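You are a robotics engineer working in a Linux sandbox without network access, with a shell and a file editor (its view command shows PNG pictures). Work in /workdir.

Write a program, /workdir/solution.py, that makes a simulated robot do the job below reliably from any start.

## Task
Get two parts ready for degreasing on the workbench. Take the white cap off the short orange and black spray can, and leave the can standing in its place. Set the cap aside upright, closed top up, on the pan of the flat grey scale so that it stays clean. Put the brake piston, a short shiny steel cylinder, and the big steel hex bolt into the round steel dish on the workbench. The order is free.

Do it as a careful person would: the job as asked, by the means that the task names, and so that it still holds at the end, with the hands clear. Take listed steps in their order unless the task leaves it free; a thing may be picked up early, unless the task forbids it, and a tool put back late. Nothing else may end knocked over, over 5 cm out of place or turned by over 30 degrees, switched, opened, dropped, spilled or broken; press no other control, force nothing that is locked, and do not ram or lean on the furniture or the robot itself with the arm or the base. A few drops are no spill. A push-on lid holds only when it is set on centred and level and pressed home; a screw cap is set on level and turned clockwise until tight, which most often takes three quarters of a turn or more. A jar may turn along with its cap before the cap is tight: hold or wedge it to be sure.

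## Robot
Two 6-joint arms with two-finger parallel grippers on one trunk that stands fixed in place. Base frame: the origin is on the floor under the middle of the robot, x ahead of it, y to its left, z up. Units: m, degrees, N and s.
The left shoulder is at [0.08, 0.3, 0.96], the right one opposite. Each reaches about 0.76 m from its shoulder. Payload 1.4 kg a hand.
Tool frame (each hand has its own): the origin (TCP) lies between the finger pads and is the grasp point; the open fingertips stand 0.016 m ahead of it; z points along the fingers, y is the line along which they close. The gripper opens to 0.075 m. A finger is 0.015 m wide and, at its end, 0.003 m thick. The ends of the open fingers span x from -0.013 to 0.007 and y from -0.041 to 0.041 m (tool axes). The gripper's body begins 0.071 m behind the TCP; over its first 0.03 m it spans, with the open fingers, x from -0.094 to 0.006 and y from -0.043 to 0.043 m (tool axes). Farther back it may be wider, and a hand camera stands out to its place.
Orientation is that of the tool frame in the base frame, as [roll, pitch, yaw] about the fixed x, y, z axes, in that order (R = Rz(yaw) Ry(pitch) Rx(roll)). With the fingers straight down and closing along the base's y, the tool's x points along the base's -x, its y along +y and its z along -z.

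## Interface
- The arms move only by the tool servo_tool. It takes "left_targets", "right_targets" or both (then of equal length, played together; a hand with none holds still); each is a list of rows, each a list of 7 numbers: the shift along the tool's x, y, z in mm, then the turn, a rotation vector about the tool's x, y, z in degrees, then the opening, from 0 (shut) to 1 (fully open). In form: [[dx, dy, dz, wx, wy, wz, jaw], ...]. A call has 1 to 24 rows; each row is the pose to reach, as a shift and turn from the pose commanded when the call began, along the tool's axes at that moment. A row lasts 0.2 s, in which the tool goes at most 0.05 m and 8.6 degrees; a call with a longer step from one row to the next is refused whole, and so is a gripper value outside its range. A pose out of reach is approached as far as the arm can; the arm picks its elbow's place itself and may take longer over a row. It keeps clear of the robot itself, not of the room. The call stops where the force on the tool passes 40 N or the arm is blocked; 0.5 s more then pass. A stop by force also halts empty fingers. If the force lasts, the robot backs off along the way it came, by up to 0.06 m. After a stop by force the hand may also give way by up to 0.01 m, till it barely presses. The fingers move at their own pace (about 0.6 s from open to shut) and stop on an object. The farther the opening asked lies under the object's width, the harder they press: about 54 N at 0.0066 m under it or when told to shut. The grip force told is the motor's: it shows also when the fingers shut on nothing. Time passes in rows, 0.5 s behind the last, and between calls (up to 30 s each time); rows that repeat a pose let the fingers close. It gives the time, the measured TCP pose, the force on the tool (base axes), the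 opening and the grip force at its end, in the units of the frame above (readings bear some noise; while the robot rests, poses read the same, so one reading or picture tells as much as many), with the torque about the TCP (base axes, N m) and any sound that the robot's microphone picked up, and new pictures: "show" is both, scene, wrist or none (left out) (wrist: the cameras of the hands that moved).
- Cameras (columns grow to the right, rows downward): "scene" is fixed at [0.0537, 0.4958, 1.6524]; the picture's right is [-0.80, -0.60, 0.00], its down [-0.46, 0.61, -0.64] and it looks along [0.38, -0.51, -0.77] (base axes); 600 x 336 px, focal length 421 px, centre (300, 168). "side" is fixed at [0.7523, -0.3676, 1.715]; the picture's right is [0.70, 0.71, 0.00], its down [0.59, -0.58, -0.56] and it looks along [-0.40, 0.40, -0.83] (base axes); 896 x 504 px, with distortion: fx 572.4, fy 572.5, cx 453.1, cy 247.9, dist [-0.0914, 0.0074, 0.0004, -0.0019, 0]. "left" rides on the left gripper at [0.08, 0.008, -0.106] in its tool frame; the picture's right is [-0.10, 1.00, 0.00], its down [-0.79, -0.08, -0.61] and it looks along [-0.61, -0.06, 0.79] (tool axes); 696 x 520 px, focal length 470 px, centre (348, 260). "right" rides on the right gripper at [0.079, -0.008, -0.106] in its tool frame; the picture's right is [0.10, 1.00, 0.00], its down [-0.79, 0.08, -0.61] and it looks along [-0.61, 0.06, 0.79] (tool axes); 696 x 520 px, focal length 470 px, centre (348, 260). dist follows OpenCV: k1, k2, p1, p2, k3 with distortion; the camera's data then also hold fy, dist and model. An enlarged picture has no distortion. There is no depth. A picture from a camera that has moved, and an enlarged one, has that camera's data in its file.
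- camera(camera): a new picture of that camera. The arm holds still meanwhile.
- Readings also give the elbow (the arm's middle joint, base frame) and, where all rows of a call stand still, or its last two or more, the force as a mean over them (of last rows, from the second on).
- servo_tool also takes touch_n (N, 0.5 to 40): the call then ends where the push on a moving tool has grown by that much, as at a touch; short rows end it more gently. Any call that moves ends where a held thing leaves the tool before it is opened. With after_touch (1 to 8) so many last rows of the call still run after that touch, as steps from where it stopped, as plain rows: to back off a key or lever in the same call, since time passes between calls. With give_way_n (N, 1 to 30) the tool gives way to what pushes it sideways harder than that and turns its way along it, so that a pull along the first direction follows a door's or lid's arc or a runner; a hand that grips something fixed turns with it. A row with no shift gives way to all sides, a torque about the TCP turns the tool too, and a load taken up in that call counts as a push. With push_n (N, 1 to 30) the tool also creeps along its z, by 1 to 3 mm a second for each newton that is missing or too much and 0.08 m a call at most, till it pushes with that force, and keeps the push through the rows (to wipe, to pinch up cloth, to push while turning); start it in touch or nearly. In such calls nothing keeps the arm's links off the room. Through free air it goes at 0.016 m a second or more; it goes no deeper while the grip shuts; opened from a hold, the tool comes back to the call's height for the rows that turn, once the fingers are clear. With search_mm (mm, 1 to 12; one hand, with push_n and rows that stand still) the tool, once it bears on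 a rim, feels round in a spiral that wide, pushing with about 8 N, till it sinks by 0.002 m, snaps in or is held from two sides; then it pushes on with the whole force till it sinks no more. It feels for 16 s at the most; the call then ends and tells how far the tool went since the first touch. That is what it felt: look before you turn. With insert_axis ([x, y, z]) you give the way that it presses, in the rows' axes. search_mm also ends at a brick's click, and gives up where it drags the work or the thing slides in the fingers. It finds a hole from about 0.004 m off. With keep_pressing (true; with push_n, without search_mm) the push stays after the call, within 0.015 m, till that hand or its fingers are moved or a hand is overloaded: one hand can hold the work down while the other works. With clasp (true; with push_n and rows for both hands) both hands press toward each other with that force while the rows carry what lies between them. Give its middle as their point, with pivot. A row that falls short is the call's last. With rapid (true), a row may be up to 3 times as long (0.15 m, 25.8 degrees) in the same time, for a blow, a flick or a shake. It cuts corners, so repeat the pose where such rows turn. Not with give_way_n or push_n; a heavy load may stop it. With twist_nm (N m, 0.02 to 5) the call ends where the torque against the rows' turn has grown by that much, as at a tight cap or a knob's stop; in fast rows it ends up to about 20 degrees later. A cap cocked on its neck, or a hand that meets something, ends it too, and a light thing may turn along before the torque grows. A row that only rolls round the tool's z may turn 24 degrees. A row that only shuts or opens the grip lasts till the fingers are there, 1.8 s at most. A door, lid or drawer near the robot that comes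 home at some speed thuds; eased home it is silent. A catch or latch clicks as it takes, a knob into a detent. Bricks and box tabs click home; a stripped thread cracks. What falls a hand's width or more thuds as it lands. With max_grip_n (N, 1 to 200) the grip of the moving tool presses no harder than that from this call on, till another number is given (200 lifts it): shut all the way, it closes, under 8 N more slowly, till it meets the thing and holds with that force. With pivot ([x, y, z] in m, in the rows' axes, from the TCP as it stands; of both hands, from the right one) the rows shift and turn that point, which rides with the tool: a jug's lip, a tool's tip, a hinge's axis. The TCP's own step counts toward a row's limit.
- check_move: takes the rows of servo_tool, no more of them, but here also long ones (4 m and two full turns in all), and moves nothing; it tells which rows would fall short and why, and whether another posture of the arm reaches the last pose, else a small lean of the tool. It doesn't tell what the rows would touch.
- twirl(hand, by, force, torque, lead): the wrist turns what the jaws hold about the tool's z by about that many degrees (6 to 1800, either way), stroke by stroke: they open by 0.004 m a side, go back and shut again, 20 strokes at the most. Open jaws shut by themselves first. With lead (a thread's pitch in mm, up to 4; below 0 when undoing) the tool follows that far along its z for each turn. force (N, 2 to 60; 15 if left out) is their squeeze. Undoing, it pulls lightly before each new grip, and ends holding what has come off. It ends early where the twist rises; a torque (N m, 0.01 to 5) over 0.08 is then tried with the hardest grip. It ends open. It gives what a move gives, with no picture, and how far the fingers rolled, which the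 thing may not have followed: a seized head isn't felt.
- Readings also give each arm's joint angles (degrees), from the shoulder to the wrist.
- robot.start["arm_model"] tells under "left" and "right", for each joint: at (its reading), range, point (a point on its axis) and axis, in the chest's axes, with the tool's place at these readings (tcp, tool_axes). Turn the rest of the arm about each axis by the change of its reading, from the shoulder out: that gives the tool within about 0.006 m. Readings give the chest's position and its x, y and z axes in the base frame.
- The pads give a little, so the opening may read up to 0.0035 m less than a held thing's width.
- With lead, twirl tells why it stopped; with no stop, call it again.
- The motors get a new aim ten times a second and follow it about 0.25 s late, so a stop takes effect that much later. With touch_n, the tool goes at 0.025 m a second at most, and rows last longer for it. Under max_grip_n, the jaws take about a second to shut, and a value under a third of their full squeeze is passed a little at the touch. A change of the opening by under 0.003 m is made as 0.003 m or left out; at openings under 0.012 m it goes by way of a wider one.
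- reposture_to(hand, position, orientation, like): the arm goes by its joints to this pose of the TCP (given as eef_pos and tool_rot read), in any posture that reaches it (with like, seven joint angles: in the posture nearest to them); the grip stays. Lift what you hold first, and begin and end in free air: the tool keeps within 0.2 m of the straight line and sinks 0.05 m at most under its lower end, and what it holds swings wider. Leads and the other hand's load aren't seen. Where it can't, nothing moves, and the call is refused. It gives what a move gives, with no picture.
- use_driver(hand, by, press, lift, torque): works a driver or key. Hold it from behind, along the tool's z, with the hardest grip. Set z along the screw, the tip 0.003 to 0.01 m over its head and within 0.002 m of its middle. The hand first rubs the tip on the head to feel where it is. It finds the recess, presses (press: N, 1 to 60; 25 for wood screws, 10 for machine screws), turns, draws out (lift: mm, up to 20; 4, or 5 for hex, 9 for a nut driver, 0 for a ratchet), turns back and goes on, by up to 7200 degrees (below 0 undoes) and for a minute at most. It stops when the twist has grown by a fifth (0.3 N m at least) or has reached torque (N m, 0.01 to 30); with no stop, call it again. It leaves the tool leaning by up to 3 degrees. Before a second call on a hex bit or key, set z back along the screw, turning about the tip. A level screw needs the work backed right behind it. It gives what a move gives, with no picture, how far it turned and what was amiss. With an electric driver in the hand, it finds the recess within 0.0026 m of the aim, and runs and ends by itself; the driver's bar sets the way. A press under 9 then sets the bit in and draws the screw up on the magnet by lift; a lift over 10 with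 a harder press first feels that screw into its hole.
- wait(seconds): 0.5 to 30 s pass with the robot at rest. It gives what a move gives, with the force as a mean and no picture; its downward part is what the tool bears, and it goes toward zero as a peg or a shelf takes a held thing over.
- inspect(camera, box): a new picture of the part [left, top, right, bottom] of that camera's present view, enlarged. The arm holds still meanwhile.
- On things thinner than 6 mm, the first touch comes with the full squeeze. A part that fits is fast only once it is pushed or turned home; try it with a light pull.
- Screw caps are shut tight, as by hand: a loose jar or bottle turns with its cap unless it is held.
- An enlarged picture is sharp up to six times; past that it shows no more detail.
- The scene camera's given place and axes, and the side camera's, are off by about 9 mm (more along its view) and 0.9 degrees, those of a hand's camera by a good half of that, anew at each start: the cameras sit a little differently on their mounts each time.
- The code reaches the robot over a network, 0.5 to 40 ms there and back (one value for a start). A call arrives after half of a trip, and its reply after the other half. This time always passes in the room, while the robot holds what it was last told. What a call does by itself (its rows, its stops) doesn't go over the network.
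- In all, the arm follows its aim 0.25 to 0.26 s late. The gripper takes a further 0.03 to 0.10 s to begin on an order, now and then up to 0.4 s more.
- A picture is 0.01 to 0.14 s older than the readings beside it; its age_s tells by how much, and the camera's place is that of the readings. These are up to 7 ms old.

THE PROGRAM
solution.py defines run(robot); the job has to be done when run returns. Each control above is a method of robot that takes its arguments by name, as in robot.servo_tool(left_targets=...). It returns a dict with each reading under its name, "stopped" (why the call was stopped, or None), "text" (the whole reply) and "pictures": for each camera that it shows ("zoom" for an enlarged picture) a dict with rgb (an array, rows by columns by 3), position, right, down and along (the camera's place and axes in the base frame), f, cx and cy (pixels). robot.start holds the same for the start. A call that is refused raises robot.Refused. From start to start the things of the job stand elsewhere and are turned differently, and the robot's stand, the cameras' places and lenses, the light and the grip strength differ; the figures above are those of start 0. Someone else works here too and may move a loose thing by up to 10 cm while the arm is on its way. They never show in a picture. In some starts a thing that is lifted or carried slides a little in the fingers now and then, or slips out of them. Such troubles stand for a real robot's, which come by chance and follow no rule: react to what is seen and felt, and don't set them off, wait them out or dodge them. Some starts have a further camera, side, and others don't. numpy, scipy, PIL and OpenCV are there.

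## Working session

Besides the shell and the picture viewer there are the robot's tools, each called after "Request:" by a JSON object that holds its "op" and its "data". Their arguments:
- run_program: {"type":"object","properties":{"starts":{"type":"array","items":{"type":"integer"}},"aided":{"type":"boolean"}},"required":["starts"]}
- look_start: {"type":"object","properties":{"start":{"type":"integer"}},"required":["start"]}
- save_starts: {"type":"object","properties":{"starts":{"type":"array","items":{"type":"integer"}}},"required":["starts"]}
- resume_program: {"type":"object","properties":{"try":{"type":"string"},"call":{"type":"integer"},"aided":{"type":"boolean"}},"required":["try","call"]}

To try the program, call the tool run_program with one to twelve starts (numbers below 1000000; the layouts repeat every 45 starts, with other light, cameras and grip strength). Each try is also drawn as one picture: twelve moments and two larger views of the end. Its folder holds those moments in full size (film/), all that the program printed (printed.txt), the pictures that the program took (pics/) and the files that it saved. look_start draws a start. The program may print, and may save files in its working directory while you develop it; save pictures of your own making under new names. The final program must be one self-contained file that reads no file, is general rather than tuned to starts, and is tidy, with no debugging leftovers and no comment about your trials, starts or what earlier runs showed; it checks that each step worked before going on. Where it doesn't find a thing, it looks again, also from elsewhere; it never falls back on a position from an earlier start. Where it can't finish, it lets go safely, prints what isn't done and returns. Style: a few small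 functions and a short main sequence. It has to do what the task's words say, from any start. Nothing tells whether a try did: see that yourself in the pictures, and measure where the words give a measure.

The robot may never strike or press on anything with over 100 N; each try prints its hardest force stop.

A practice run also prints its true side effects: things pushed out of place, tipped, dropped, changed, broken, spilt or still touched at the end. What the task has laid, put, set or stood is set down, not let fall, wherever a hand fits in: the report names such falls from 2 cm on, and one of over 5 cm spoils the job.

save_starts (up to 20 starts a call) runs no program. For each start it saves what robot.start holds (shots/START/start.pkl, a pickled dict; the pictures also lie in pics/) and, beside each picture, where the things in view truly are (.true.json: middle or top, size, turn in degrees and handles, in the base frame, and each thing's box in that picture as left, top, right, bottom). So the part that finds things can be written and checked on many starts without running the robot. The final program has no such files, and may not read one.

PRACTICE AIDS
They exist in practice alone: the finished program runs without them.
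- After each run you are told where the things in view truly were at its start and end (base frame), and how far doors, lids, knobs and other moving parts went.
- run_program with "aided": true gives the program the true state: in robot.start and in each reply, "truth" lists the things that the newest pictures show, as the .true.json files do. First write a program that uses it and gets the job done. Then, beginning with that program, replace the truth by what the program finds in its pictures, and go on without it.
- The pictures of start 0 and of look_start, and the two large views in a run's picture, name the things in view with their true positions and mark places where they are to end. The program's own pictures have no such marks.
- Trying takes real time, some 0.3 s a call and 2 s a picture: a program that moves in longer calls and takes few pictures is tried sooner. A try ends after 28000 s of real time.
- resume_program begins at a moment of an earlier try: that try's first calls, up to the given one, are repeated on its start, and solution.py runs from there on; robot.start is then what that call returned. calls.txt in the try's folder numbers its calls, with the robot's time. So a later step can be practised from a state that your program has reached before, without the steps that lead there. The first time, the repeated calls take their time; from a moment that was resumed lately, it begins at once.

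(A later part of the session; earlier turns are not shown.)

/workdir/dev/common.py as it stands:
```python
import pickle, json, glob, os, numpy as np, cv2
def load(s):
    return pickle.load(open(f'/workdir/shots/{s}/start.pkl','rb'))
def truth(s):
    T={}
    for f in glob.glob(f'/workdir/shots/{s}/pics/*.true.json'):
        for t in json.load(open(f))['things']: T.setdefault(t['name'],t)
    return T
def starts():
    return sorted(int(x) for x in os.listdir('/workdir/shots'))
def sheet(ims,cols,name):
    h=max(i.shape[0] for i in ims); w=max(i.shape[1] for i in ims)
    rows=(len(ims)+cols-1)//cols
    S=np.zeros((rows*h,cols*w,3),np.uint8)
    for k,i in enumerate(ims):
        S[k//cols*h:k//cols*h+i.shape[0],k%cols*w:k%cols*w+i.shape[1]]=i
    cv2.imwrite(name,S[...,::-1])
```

View /workdir/dev/a.png

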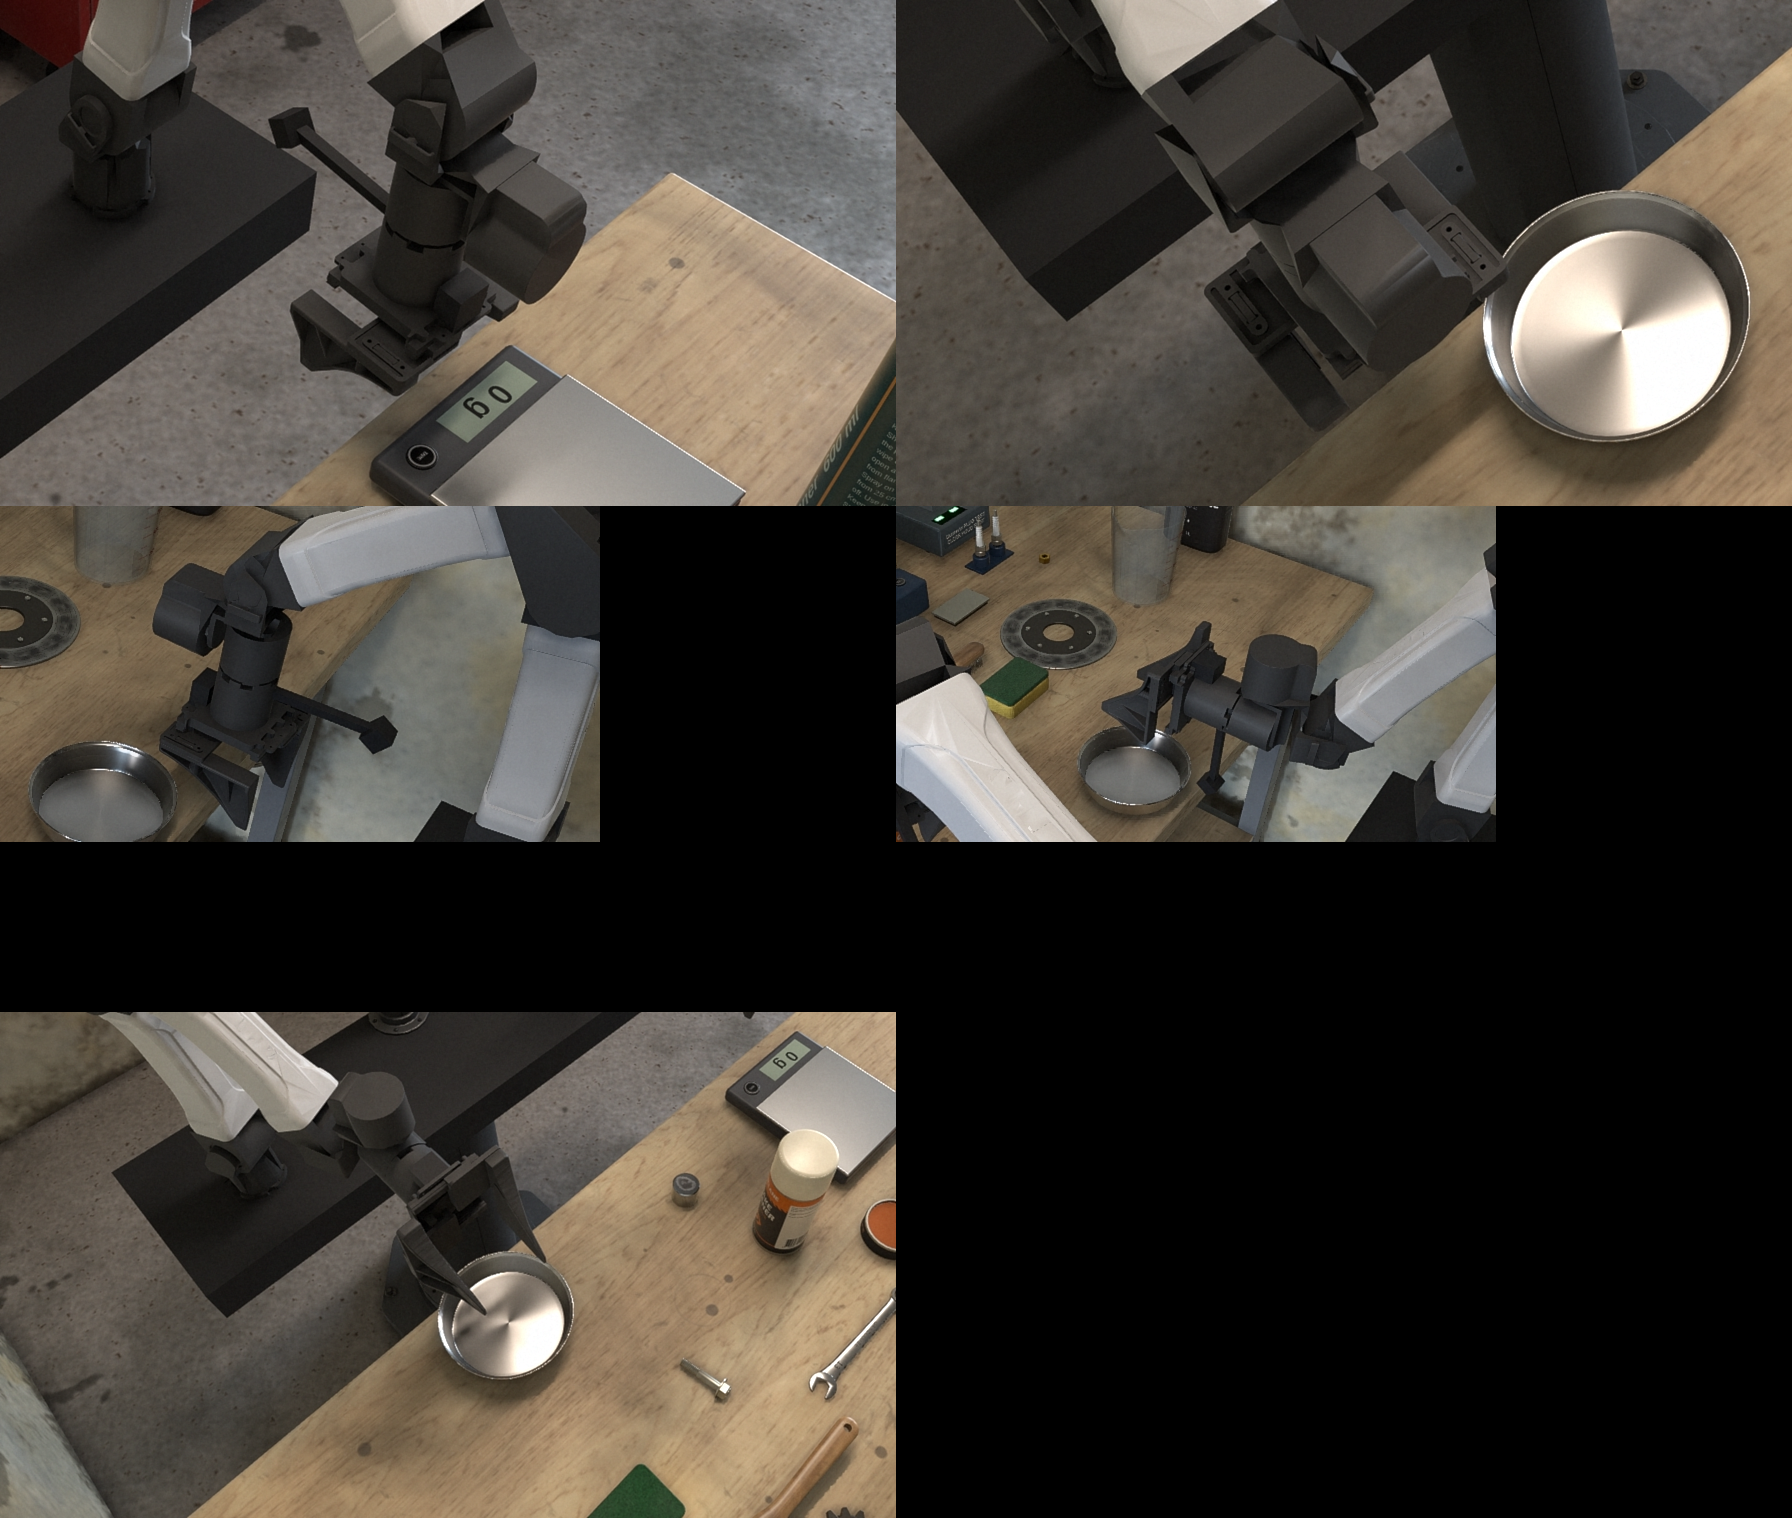

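View /workdir/dev/b.png

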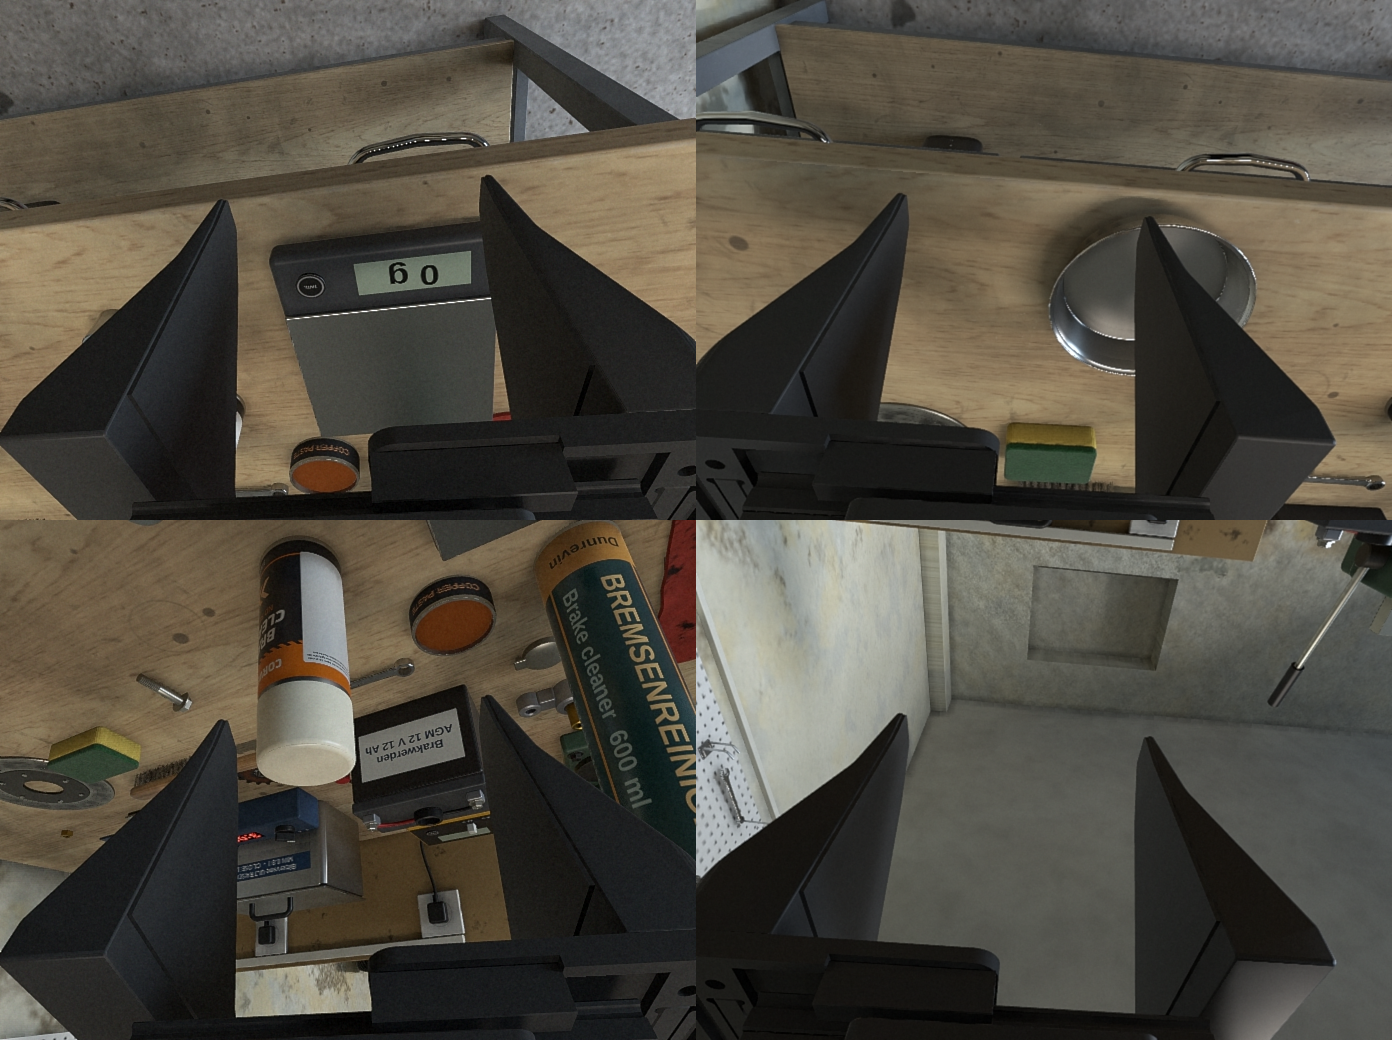

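```bash
cd /workdir/dev; cat > kin.py <<'E'
import numpy as np
from scipy.spatial.transform import Rotation as Rot
def fk(m,q,chest=(0,0,.96)):
    R=np.array(m['tool_axes']).T; p=np.array(m['tcp'])
    for j in range(6,-1,-1):
        a=np.array(m['axis'][j]); 
        if not a.any(): continue
        T=Rot.from_rotvec(a/np.linalg.norm(a)*np.radians(q[j]-m['at'][j])).as_matrix(); c=np.array(m['point'][j])
        p=T@(p-c)+c; R=T@R
    return p+chest,R
def ori(head,tilt,roll=0):
    return (Rot.from_euler('z',head,degrees=True)*Rot.from_euler('y',180-tilt,degrees=True)*Rot.from_euler('z',roll,degrees=True)).as_matrix()
L1,L2,L3,L4,CR=.264,.2523,.074,.1665,.044
def ik(h,p,R):
    sg=1 if h=='left' else -1
    C=p-L4*R[:,2]-CR*R[:,0]-[.06,sg*.3,.96]
    yaw=np.arctan2(C[1],C[0])
    M=Rot.from_euler('z',-yaw).as_matrix()@R@np.diag([-1,1,-1])
    pit,side,roll=Rot.from_matrix(M).as_euler('YXZ')
    W=np.array([np.hypot(C[0],C[1])-.02+L3*np.sin(pit),C[2]+L3*np.cos(pit)])
    d=np.linalg.norm(W)
    bend=np.arccos(np.clip((d*d-L1*L1-L2*L2)/(2*L1*L2),-1,1))
    q1=np.arctan2(W[0],W[1])-np.arctan2(L2*np.sin(bend),L1+L2*np.cos(bend))
    q=np.degrees([-sg*yaw,q1,0,bend,pit-q1-bend,sg*side,sg*roll])+[0,0,0,13.75,180-13.75,90,0]
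    return q,L1+L2-d
if __name__=='__main__':
    import pickle
    s,L=pickle.load(open('../runs/003_start0/log.pkl','rb'))
    for t,r in [('',s)]+L:
        if 'left_eef_pos' not in r: continue
        for h in('left','right'):
            p=np.array(r[h+'_eef_pos']);R=Rot.from_euler('xyz',r[h+'_tool_rot'],degrees=True).as_matrix()
            q=r[h+'_joint angles'];p2,R2=fk(s['arm_model'][h],q)
            print(h,np.round((p2-p)*1000,1),np.round(ik(h,p,R)[0]-q,1))
    for h in('left','right'):
        m=s['arm_model'][h]; P=np.array(m['point']); R=np.array(m['tool_axes']).T
        print(np.linalg.norm(P[3]-P[1]),np.linalg.norm(P[4]-P[3]),np.round((P[4:]-m['tcp'])@R,4))
E
python3 kin.py; python3 -c "
from common import *
from scipy.spatial.transform import Rotation as Rot
ims=[]
for s in range(12):
    d=load(s)
    for h in ('left','right'):
        c=d['pictures'][h]; R=Rot.from_euler('xyz',d[h+'_tool_rot'],degrees=True).as_matrix()
        print(s,h,np.round(R.T@(c['position']-d[h+'_eef_pos']),4),np.round(R.T@c['along'],3),c['f'],c['rgb'].shape, c.get('dist'), d[h+'_grip_width'])
    ims.append(cv2.resize(d['pictures']['right']['rgb'],None,fx=.66,fy=.66,interpolation=cv2.INTER_AREA))
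sheet(ims,4,'a.png')
for s in starts():
    d=load(s); print(s,[(k,p['rgb'].shape[:2],p['f'],p.get('dist',[0])[0], p.get('model')) for k,p in d['pictures'].items()])
"
```

```text
left [-0.1 -0.1 -0.5] [-0.1 -0.1  0.  -0.1  0.2 -0.   0. ]
right [0.2 0.1 0. ] [-0.  -0.1  0.   0.   0.1 -0.  -0. ]
left [0.1 0.  0. ] [-0. -0.  0. -0.  0.  0. -0.]
right [0.2 0.3 0. ] [-0.1 -0.1  0.   0.   0.1 -0.  -0.1]
left [ 0.3 -0.1 -0.1] [-0.  -0.1  0.  -0.   0.1  0.  -0. ]
right [0.2 0.3 0. ] [-0.1 -0.1  0.   0.   0.1 -0.  -0.1]
left [ 0.2 -0.1 -0.2] [-0.  -0.   0.  -0.1  0.1  0.  -0. ]
right [0.1 0.1 0.2] [-0.   0.   0.  -0.   0.1  0.  -0. ]
left [ 0.2 -0.1 -0.2] [-0.  -0.   0.  -0.1  0.1  0.  -0. ]
right [0.  0.1 0.2] [-0.   0.1  0.  -0.1  0.1  0.  -0. ]
left [ 0.2 -0.1 -0.2] [-0.  -0.   0.  -0.1  0.1  0.  -0. ]
right [0.1 0.  0. ] [ 0.  -0.   0.  -0.   0.   0.  -0.1]
left [ 0.2 -0.1 -0.3] [-0.  -0.   0.  -0.1  0.1  0.  -0. ]
right [0.1 0.2 0.1] [-0. -0.  0.  0.  0.  0. -0.]
left [-0.1 -0.2 -0.4] [-0.1 -0.1  0.  -0.1  0.1  0.  -0.1]
right [0.1 0.2 0. ] [-0.  -0.   0.  -0.   0.1  0.  -0. ]
left [-0.3 -0.2  0.1] [-0. -0.  0.  0. -0.  0.  0.]
right [0.1 0.1 0. ] [-0.  -0.   0.  -0.   0.1  0.  -0. ]
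left [-0.2 -0.4  0.5] [-0.1  0.   0.  -0.   0.1 -0.  -0.1]
right [0.  0.  0.2] [ 0.  -0.1  0.   0.   0.1  0.   0. ]
0.26398020759140256 0.25215275132347853 [[-4.400e-02 -2.000e-04 -2.403e-01]
 [-8.350e-02  2.000e-04 -1.663e-01]
 [-4.400e-02 -1.000e-04 -1.310e-01]]
0.2640213059584397 0.25224944003902167 [[-4.400e-02  5.000e-04 -2.403e-01]
 [-8.350e-02 -2.000e-04 -1.662e-01]
 [-4.400e-02 -0.000e+00 -1.310e-01]]
0 left [ 0.0802  0.0072 -0.1067] [-0.611 -0.062  0.789] 470.4 (520, 696, 3) None 0.0749
0 right [ 0.0803 -0.008  -0.1067] [-0.61   0.058  0.791] 470.4 (520, 696, 3) None 0.0749
1 left [ 0.0802  0.0072 -0.1067] [-0.609 -0.06   0.791] 470.4 (520, 696, 3) None 0.0749
1 right [ 0.0804 -0.0079 -0.1068] [-0.609  0.059  0.791] 470.4 (520, 696, 3) None 0.0749
2 left [ 0.0778  0.0071 -0.1053] [-0.609 -0.059  0.791] 470.4 (520, 696, 3) None 0.075
2 right [ 0.0793 -0.0083 -0.1068] [-0.61   0.059  0.79 ] 470.4 (520, 696, 3) None 0.075
3 left [ 0.0798  0.0071 -0.1066] [-0.609 -0.058  0.791] 470.4 (520, 696, 3) None 0.075
3 right [ 0.0809 -0.0081 -0.106 ] [-0.61   0.061  0.79 ] 470.4 (520, 696, 3) None 0.075
4 left [ 0.0801  0.0072 -0.1067] [-0.609 -0.059  0.791] 470.4 (520, 696, 3) None 0.075
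4 right [ 0.0803 -0.0081 -0.1068] [-0.609  0.06   0.791] 470.4 (520, 696, 3) None 0.075
5 left [ 0.0794  0.0087 -0.1067] [-0.61  -0.06   0.791] 470.4 (520, 696, 3) None 0.075
5 right [ 0.0792 -0.0072 -0.1066] [-0.61   0.059  0.79 ] 470.4 (520, 696, 3) None 0.075
6 left [ 0.0794  0.0088 -0.1066] [-0.608 -0.06   0.791] 470.4 (520, 696, 3) None 0.0751
6 right [ 0.0791 -0.0072 -0.1066] [-0.608  0.06   0.792] 470.4 (520, 696, 3) None 0.0751
7 left [ 0.0796  0.0069 -0.1067] [-0.609 -0.06   0.791] 470.4 (520, 696, 3) None 0.075
7 right [ 0.08   -0.0084 -0.1067] [-0.608  0.06   0.791] 470.4 (520, 696, 3) None 0.075
8 left [ 0.0787  0.0079 -0.1065] [-0.61  -0.061  0.79 ] 470.4 (520, 696, 3) None 0.0751
8 right [ 0.0788 -0.0079 -0.1064] [-0.61   0.059  0.79 ] 470.4 (520, 696, 3) None 0.0751
9 left [ 0.0799  0.0069 -0.1068] [-0.609 -0.061  0.79 ] 470.4 (520, 696, 3) None 0.075
9 right [ 0.0801 -0.0085 -0.1066] [-0.61   0.058  0.791] 470.4 (520, 696, 3) None 0.075
10 left [ 0.0799  0.0064 -0.1069] [-0.61  -0.058  0.79 ] 470.4 (520, 696, 3) None 0.0751
10 right [ 0.0804 -0.0083 -0.1066] [-0.61   0.061  0.79 ] 470.4 (520, 696, 3) None 0.0751
11 left [ 0.0803  0.008  -0.1069] [-0.608 -0.06   0.792] 470.4 (520, 696, 3) None 0.0749
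11 right [ 0.0803 -0.0069 -0.1066] [-0.607  0.059  0.793] 470.4 (520, 696, 3) None 0.0749
0 [('scene', (336, 600), 420.9, 0, None), ('right', (520, 696), 470.4, 0, None), ('left', (520, 696), 470.4, 0, None), ('side', (504, 896), 572.4, np.float64(-0.0914), 'radial')]
1 [('scene', (336, 600), 400.9, 0, None), ('right', (520, 696), 470.4, 0, None), ('left', (520, 696), 470.4, 0, None), ('side', (504, 896), 593.3, np.float64(-0.0914), 'radial')]
2 [('scene', (336, 600), 360.7, 0, None), ('right', (520, 696), 470.4, 0, None), ('left', (520, 696), 470.4, 0, None), ('side', (504, 896), 512.6, np.float64(-0.0914), 'radial')]
3 [('scene', (336, 600), 447.7, 0, None), ('right', (520, 696), 470.4, 0, None), ('left', (520, 696), 470.4, 0, None), ('side', (504, 896), 532.5, np.float64(-0.0914), 'radial')]
4 [('scene', (336, 600), 397.5, 0, None), ('right', (520, 696), 470.4, 0, None), ('left', (520, 696), 470.4, 0, None), ('side', (504, 896), 557.8, np.float64(-0.0914), 'radial')]
5 [('scene', (336, 600), 445.6, 0, None), ('right', (520, 696), 470.4, 0, None), ('left', (520, 696), 470.4, 0, None), ('side', (504, 896), 639.3, np.float64(-0.0914), 'radial')]
6 [('scene', (336, 600), 437.7, 0, None), ('right', (520, 696), 470.4, 0, None), ('left', (520, 696), 470.4, 0, None), ('side', (504, 896), 529.1, np.float64(-0.0914), 'radial')]
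7 [('scene', (336, 600), 345.3, 0, None), ('right', (520, 696), 470.4, 0, None), ('left', (520, 696), 470.4, 0, None), ('side', (504, 896), 639.3, np.float64(-0.0914), 'radial')]
8 [('scene', (336, 600), 356.2, 0, None), ('right', (520, 696), 470.4, 0, None), ('left', (520, 696), 470.4, 0, None), ('side', (504, 896), 620.7, np.float64(-0.0914), 'radial')]
9 [('scene', (336, 600), 369.1, 0, None), ('right', (520, 696), 470.4, 0, None), ('left', (520, 696), 470.4, 0, None), ('side', (504, 896), 523.9, np.float64(-0.0914), 'radial')]
10 [('scene', (336, 600), 356.8, 0, None), ('right', (520, 696), 470.4, 0, None), ('left', (520, 696), 470.4, 0, None), ('side', (504, 896), 613.8, np.float64(-0.0914), 'radial')]
11 [('scene', (336, 600), 461.6, 0, None), ('right', (520, 696), 470.4, 0, None), ('left', (520, 696), 470.4, 0, None), ('side', (504, 896), 639.3, np.float64(-0.0914), 'radial')]
12 [('scene', (336, 600), 401.8, 0, None), ('right', (520, 696), 470.4, 0, None), ('left', (520, 696), 470.4, 0, None), ('side', (504, 896), 583.2, np.float64(-0.0914), 'radial')]
13 [('scene', (336, 600), 461.6, 0, None), ('right', (520, 696), 470.4, 0, None), ('left', (520, 696), 470.4, 0, None), ('side', (504, 896), 639.3, np.float64(-0.0914), 'radial')]
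14 [('scene', (336, 600), 430.2, 0, None), ('right', (520, 696), 470.4, 0, None), ('left', (520, 696), 470.4, 0, None), ('side', (504, 896), 639.3, np.float64(-0.0914), 'radial')]
15 [('scene', (336, 600), 461.6, 0, None), ('right', (520, 696), 470.4, 0, None), ('left', (520, 696), 470.4, 0, None), ('side', (504, 896), 502.3, np.float64(-0.0914), 'radial')]
16 [('scene', (336, 600), 461.6, 0, None), ('right', (520, 696), 470.4, 0, None), ('left', (520, 696), 470.4, 0, None), ('side', (504, 896), 568.9, np.float64(-0.0914), 'radial')]
17 [('scene', (336, 600), 448.1, 0, None), ('right', (520, 696), 470.4, 0, None), ('left', (520, 696), 470.4, 0, None), ('side', (504, 896), 554.5, np.float64(-0.0914), 'radial')]
18 [('scene', (336, 600), 394.3, 0, None), ('right', (520, 696), 470.4, 0, None), ('left', (520, 696), 470.4, 0, None), ('side', (504, 896), 639.3, np.float64(-0.0914), 'radial')]
19 [('scene', (336, 600), 461.6, 0, None), ('right', (520, 696), 470.4, 0, None), ('left', (520, 696), 470.4, 0, None), ('side', (504, 896), 639.3, np.float64(-0.0914), 'radial')]
20 [('scene', (336, 600), 391.0, 0, None), ('right', (520, 696), 470.4, 0, None), ('left', (520, 696), 470.4, 0, None), ('side', (504, 896), 639.3, np.float64(-0.0914), 'radial')]
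21 [('scene', (336, 600), 385.1, 0, None), ('right', (520, 696), 470.4, 0, None), ('left', (520, 696), 470.4, 0, None), ('side', (504, 896), 631.3, np.float64(-0.0914), 'radial')]
22 [('scene', (336, 600), 384.8, 0, None), ('right', (520, 696), 470.4, 0, None), ('left', (520, 696), 470.4, 0, None), ('side', (504, 896), 615.4, np.float64(-0.0914), 'radial')]
23 [('scene', (336, 600), 384.8, 0, None), ('right', (520, 696), 470.4, 0, None), ('left', (520, 696), 470.4, 0, None), ('side', (504, 896), 490.2, np.float64(-0.0914), 'radial')]
24 [('scene', (336, 600), 461.6, 0, None), ('right', (520, 696), 470.4, 0, None), ('left', (520, 696), 470.4, 0, None), ('side', (504, 896), 553.3, np.float64(-0.0914), 'radial')]
25 [('scene', (336, 600), 347.6, 0, None), ('right', (520, 696), 470.4, 0, None), ('left', (520, 696), 470.4, 0, None), ('side', (504, 896), 639.3, np.float64(-0.0914), 'radial')]
26 [('scene', (336, 600), 358.1, 0, None), ('right', (520, 696), 470.4, 0, None), ('left', (520, 696), 470.4, 0, None), ('side', (504, 896), 514.2, np.float64(-0.0914), 'radial')]
27 [('scene', (336, 600), 461.6, 0, None), ('right', (520, 696), 470.4, 0, None), ('left', (520, 696), 470.4, 0, None), ('side', (504, 896), 561.5, np.float64(-0.0914), 'radial')]
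28 [('scene', (336, 600), 426.5, 0, None), ('right', (520, 696), 470.4, 0, None), ('left', (520, 696), 470.4, 0, None), ('side', (504, 896), 639.3, np.float64(-0.0914), 'radial')]
29 [('scene', (336, 600), 354.0, 0, None), ('right', (520, 696), 470.4, 0, None), ('left', (520, 696), 470.4, 0, None), ('side', (504, 896), 489.6, np.float64(-0.0914), 'radial')]
```

View /workdir/dev/a.png

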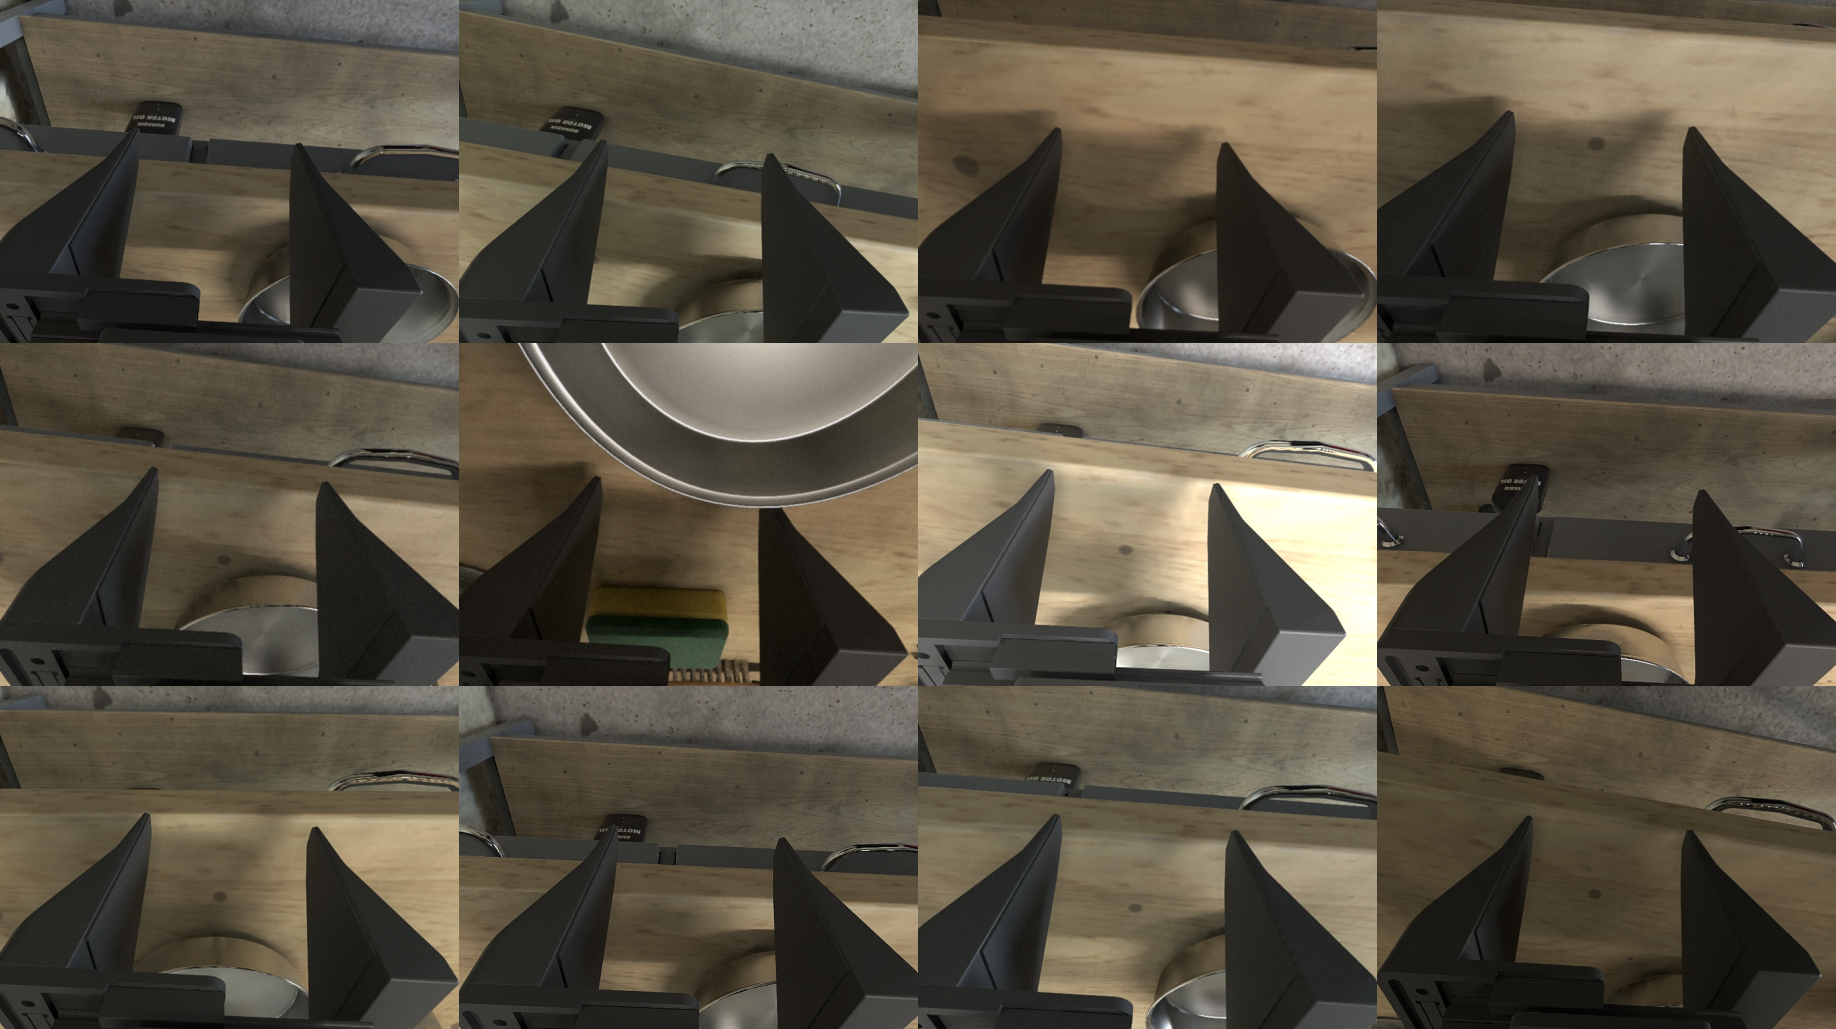

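```bash
cd /workdir/dev; python3 -c "
from common import *
for s in starts():
    d=load(s); print(s,d['left_eef_pos'],d['left_tool_rot'],d['right_eef_pos'],d['right_tool_rot'])
from kin import *
for tilt in (-10,0,10,20,30,40,50,60,70,80,90):
    print('tilt',tilt)
    for z in (.86,.96,1.0,1.05,1.1,1.15,1.2):
        ok=[]
        for r in np.arange(.1,.8,.005):
            q,s=ik('right',np.array([.06+r,-.3,z]),ori(0,tilt))
            if s>.002 and abs(q[4])<86 and q[3]<173 and -86<q[1]<116: ok.append(r)
        print('  z',z,('%.3f-%.3f'%(ok[0],ok[-1]) if ok else '-'),end='')
    print()
"
```

```text
0 [0.3072, 0.2984, 0.8851] [-179.9, 0.4, 179.4] [0.3065, -0.3004, 0.8847] [179.6, 0.3, 179.9]
1 [0.3058, 0.3026, 0.8843] [179.6, 0.1, -179.9] [0.3077, -0.3002, 0.8844] [-179.6, 0.5, -179.6]
2 [0.3053, 0.3024, 0.8847] [179.6, 0.0, -180.0] [0.3966, -0.2998, 0.8843] [179.3, -0.1, 180.0]
3 [0.3045, 0.2976, 0.8898] [-179.5, -0.2, 179.4] [0.3978, -0.3007, 0.8848] [179.6, 0.2, -180.0]
4 [0.3977, 0.2991, 0.8848] [179.5, 0.1, 179.3] [0.3977, -0.3014, 0.8842] [179.8, 0.1, -180.0]
5 [0.308, 0.2979, 0.8846] [-179.6, 0.6, 179.4] [0.5001, -0.2968, 0.8824] [179.6, 1.0, -179.4]
6 [0.3048, 0.2988, 0.8841] [-179.5, -0.2, 179.6] [0.3066, -0.2999, 0.884] [-179.7, 0.2, -179.6]
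7 [0.3972, 0.3028, 0.8853] [179.6, 0.1, -180.0] [0.3059, -0.2981, 0.8847] [179.7, 0.2, -179.3]
8 [0.3061, 0.3001, 0.8856] [179.7, 0.2, 179.4] [0.308, -0.2978, 0.8852] [179.5, 0.7, -179.5]
9 [0.3072, 0.3014, 0.8841] [179.7, 0.4, 179.8] [0.309, -0.2976, 0.8852] [179.6, 0.9, -179.4]
10 [0.3977, 0.301, 0.8845] [179.6, 0.1, 179.7] [0.3936, -0.3006, 0.8841] [179.6, -0.9, -180.0]
11 [0.3088, 0.3026, 0.8855] [179.6, 0.8, -179.9] [0.3069, -0.3004, 0.8841] [-179.6, 0.3, -179.5]
12 [0.3058, 0.2987, 0.8843] [-179.7, 0.1, 179.7] [0.3052, -0.2978, 0.8845] [179.6, 0.0, -179.5]
13 [0.3059, 0.3004, 0.8846] [-179.7, 0.2, 179.9] [0.3084, -0.2996, 0.8844] [-179.8, 0.7, -179.3]
14 [0.3068, 0.2982, 0.8865] [-179.7, 0.3, 179.5] [0.399, -0.3031, 0.8859] [-179.6, 0.5, -179.9]
15 [0.3064, 0.3023, 0.8846] [179.6, 0.2, -180.0] [0.3975, -0.3022, 0.8842] [-179.9, 0.1, 179.9]
16 [0.3092, 0.3005, 0.886] [-179.8, 0.9, -179.8] [0.3069, -0.3004, 0.8846] [-179.6, 0.4, -179.5]
17 [0.3993, 0.2974, 0.8871] [-179.8, 0.6, 179.4] [0.3939, -0.3, 0.8853] [-179.6, -0.7, -179.7]
18 [0.3028, 0.3013, 0.889] [180.0, -0.6, -180.0] [0.3077, -0.3023, 0.8849] [-179.6, 0.6, -179.9]
19 [0.3051, 0.3023, 0.8851] [179.6, -0.1, 180.0] [0.4018, -0.3018, 0.8902] [179.6, 1.5, 179.3]
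20 [0.3046, 0.2983, 0.8852] [-179.9, -0.2, 179.4] [0.3977, -0.2975, 0.8845] [179.6, 0.3, -179.4]
21 [0.3056, 0.3007, 0.8857] [-179.7, 0.0, -179.9] [0.4002, -0.3005, 0.8926] [179.2, 1.3, 179.7]
22 [0.3064, 0.3003, 0.8853] [179.6, 0.3, 179.5] [0.3065, -0.2981, 0.8848] [179.7, 0.2, -179.5]
23 [0.3979, 0.2986, 0.8852] [-180.0, 0.2, 179.4] [0.3966, -0.3021, 0.8841] [-180.0, -0.1, 179.9]
24 [0.3075, 0.3029, 0.8865] [179.5, 0.5, 180.0] [0.3988, -0.2983, 0.8932] [178.8, 1.3, -179.2]
25 [0.306, 0.3004, 0.8856] [179.5, 0.2, 179.5] [0.3073, -0.298, 0.8848] [179.5, 0.5, -179.4]
26 [0.3067, 0.3, 0.8848] [179.6, 0.3, 179.5] [0.3067, -0.3004, 0.8845] [179.7, 0.3, 180.0]
27 [0.306, 0.2999, 0.8866] [179.7, 0.1, 179.4] [0.3964, -0.3001, 0.886] [-179.6, -0.1, -179.7]
28 [0.3056, 0.3028, 0.8852] [179.5, 0.0, -179.9] [0.3069, -0.2982, 0.8847] [179.7, 0.4, -179.4]
29 [0.305, 0.2981, 0.8872] [-179.7, 0.0, 179.4] [0.3993, -0.2983, 0.8844] [179.6, 0.6, -179.7]
tilt -10
  z 0.86 0.100-0.415  z 0.96 0.100-0.315  z 1.0 -  z 1.05 -  z 1.1 -  z 1.15 -  z 1.2 -
tilt 0
  z 0.86 0.100-0.465  z 0.96 0.100-0.395  z 1.0 0.110-0.335  z 1.05 -  z 1.1 -  z 1.15 -  z 1.2 -
tilt 10
  z 0.86 0.100-0.510  z 0.96 0.100-0.465  z 1.0 0.100-0.425  z 1.05 0.170-0.340  z 1.1 -  z 1.15 -  z 1.2 -
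tilt 20
  z 0.86 0.100-0.555  z 0.96 0.100-0.515  z 1.0 0.100-0.490  z 1.05 0.115-0.445  z 1.1 0.215-0.345  z 1.15 -  z 1.2 -
tilt 30
  z 0.86 0.100-0.595  z 0.96 0.100-0.560  z 1.0 0.100-0.535  z 1.05 0.100-0.500  z 1.1 0.135-0.455  z 1.15 0.245-0.345  z 1.2 -
tilt 40
  z 0.86 0.115-0.640  z 0.96 0.100-0.605  z 1.0 0.100-0.585  z 1.05 0.100-0.555  z 1.1 0.100-0.515  z 1.15 0.145-0.460  z 1.2 0.260-0.345
tilt 50
  z 0.86 0.210-0.680  z 0.96 0.100-0.650  z 1.0 0.100-0.635  z 1.05 0.100-0.605  z 1.1 0.100-0.570  z 1.15 0.100-0.520  z 1.2 0.145-0.460
tilt 60
  z 0.86 0.280-0.715  z 0.96 0.155-0.695  z 1.0 0.125-0.680  z 1.05 0.125-0.655  z 1.1 0.125-0.625  z 1.15 0.125-0.580  z 1.2 0.125-0.530
tilt 70
  z 0.86 0.100-0.740  z 0.96 0.200-0.730  z 1.0 0.175-0.715  z 1.05 0.145-0.695  z 1.1 0.145-0.670  z 1.15 0.145-0.635  z 1.2 0.145-0.590
tilt 80
  z 0.86 0.100-0.760  z 0.96 0.290-0.755  z 1.0 0.215-0.745  z 1.05 0.185-0.730  z 1.1 0.160-0.710  z 1.15 0.160-0.680  z 1.2 0.160-0.645
tilt 90
  z 0.86 0.100-0.770  z 0.96 0.345-0.770  z 1.0 0.305-0.765  z 1.05 0.225-0.755  z 1.1 0.190-0.740  z 1.15 0.170-0.715  z 1.2 0.170-0.685
```

```bash
cd /workdir; cat > dev/base.py <<'E'
import numpy as np, cv2, pickle
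from scipy.spatial.transform import Rotation as Rot, Slerp
LOG=[]
class B:
    def __init__(s,robot):
        s.r=robot; s.now=robot.start; s.jaw={h:(1. if robot.start[h+'_finger_force']<3 else 0.) for h in('left','right')}
    def pose(s,h):
        return np.array(s.now[h+'_eef_pos']),Rot.from_euler('xyz',s.now[h+'_tool_rot'],degrees=True).as_matrix()
    def rec(s,tag,r):
        LOG.append((tag,r)); 
        if 'left_eef_pos' in r: s.now=r
        return r
    def move(s,h,p,R=None,jaw=None,step=.04,hold=0,**kw):
        p0,R0=s.pose(h)
        if R is None: R=R0
        if jaw is not None: s.jaw[h]=jaw
        d=R0.T@(np.array(p)-p0)*1000; w=Rot.from_matrix(R0.T@R).as_rotvec(degrees=True)
        n=int(max(1,np.ceil(np.linalg.norm(d)/1000/step),np.ceil(np.linalg.norm(w)/7)))
        rows=[[*(d*k/n),*(w*k/n),s.jaw[h]] for k in list(range(1,n+1))+[n]*hold]
        r=s.rec('move',s.r.servo_tool(**{h+'_targets':[[float(x) for x in r] for r in rows]},**kw))
        p1,R1=s.pose(h)
        print(len(LOG),h,'err mm',np.round((p1-p)*1000,1),'deg',np.round(Rot.from_matrix(R1@R.T).as_rotvec(degrees=True),1),r['stopped'],r[h+'_force'],r[h+'_grip_width'],r[h+'_finger_force'],r['time_s'],[l for l in r['text'].split('\n') if 'reach' in l or 'sound' in l or 'heard' in l])
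        return r
    def save(s):
        pickle.dump((s.r.start,LOG),open('log.pkl','wb'))
def ori(head,tilt,roll=0):
    return (Rot.from_euler('z',head,degrees=True)*Rot.from_euler('y',180-tilt,degrees=True)*Rot.from_euler('z',roll,degrees=True)).as_matrix()
def pol(h,r,az,z):
    return np.array([.06+r*np.cos(np.radians(az)),(.3 if h=='left' else -.3)+r*np.sin(np.radians(az)),z])
def proj(c,P):
    d=np.array(P)-c['position']; z=d@c['along']
    return np.stack([c['f']*(d@c['right'])/z+c['cx'],c['f']*(d@c['down'])/z+c['cy']],-1)
E
cat dev/base.py > solution.py; cat >> solution.py <<'E'
def run(robot):
    b=B(robot)
    for h in('left','right'):
        b.move(h,b.pose(h)[0]+[0,0,.07],ori(0,10))
        b.move(h,pol(h,.2,0,1.06),ori(0,20))
    for cam in('scene','side'):
        c=b.rec('cam',robot.camera(camera=cam))['pictures'][cam]; H,W=c['rgb'].shape[:2]
        for P in([.52,-.2,.85],[.52,.0,.85],[.52,.2,.85]):
            u,v=proj(c,P); w=W/2.5/2;hh=H/2.5/2
            u=np.clip(u,w,W-w);v=np.clip(v,hh,H-hh)
            b.rec('z',robot.inspect(camera=cam,box=[int(u-w),int(v-hh),int(u+w),int(v+hh)]))
    for h,sg in(('right',1),('left',-1)):
        for r,az,z,head,tilt in[(.25,0,1.04,0,15),(.25,20,1.04,20,15),(.25,40,1.04,40,15),(.35,40,1.06,40,20),(.35,20,1.06,20,20),(.35,20,1.06,45,20),(.35,20,1.06,0,20),(.42,20,1.06,20,20),(.5,20,1.08,20,40),(.4,20,1.08,20,40),(.4,20,1.08,20,25),(.3,10,1.0,10,10),(.3,10,.96,10,30),(.25,0,1.04,0,15)]:
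            b.move(h,pol(h,r,az*sg,z),ori(head*sg,tilt),show='wrist')
        b.move(h,pol(h,.25,0,1.04),ori(0,15),jaw=0,hold=3,show='wrist')
        b.move(h,pol(h,.25,0,1.04),ori(0,15),jaw=.5,hold=3,show='wrist')
        b.move(h,pol(h,.2,0,1.06),ori(0,20),jaw=1)
    b.save()
E
```

```text
(no output)
```

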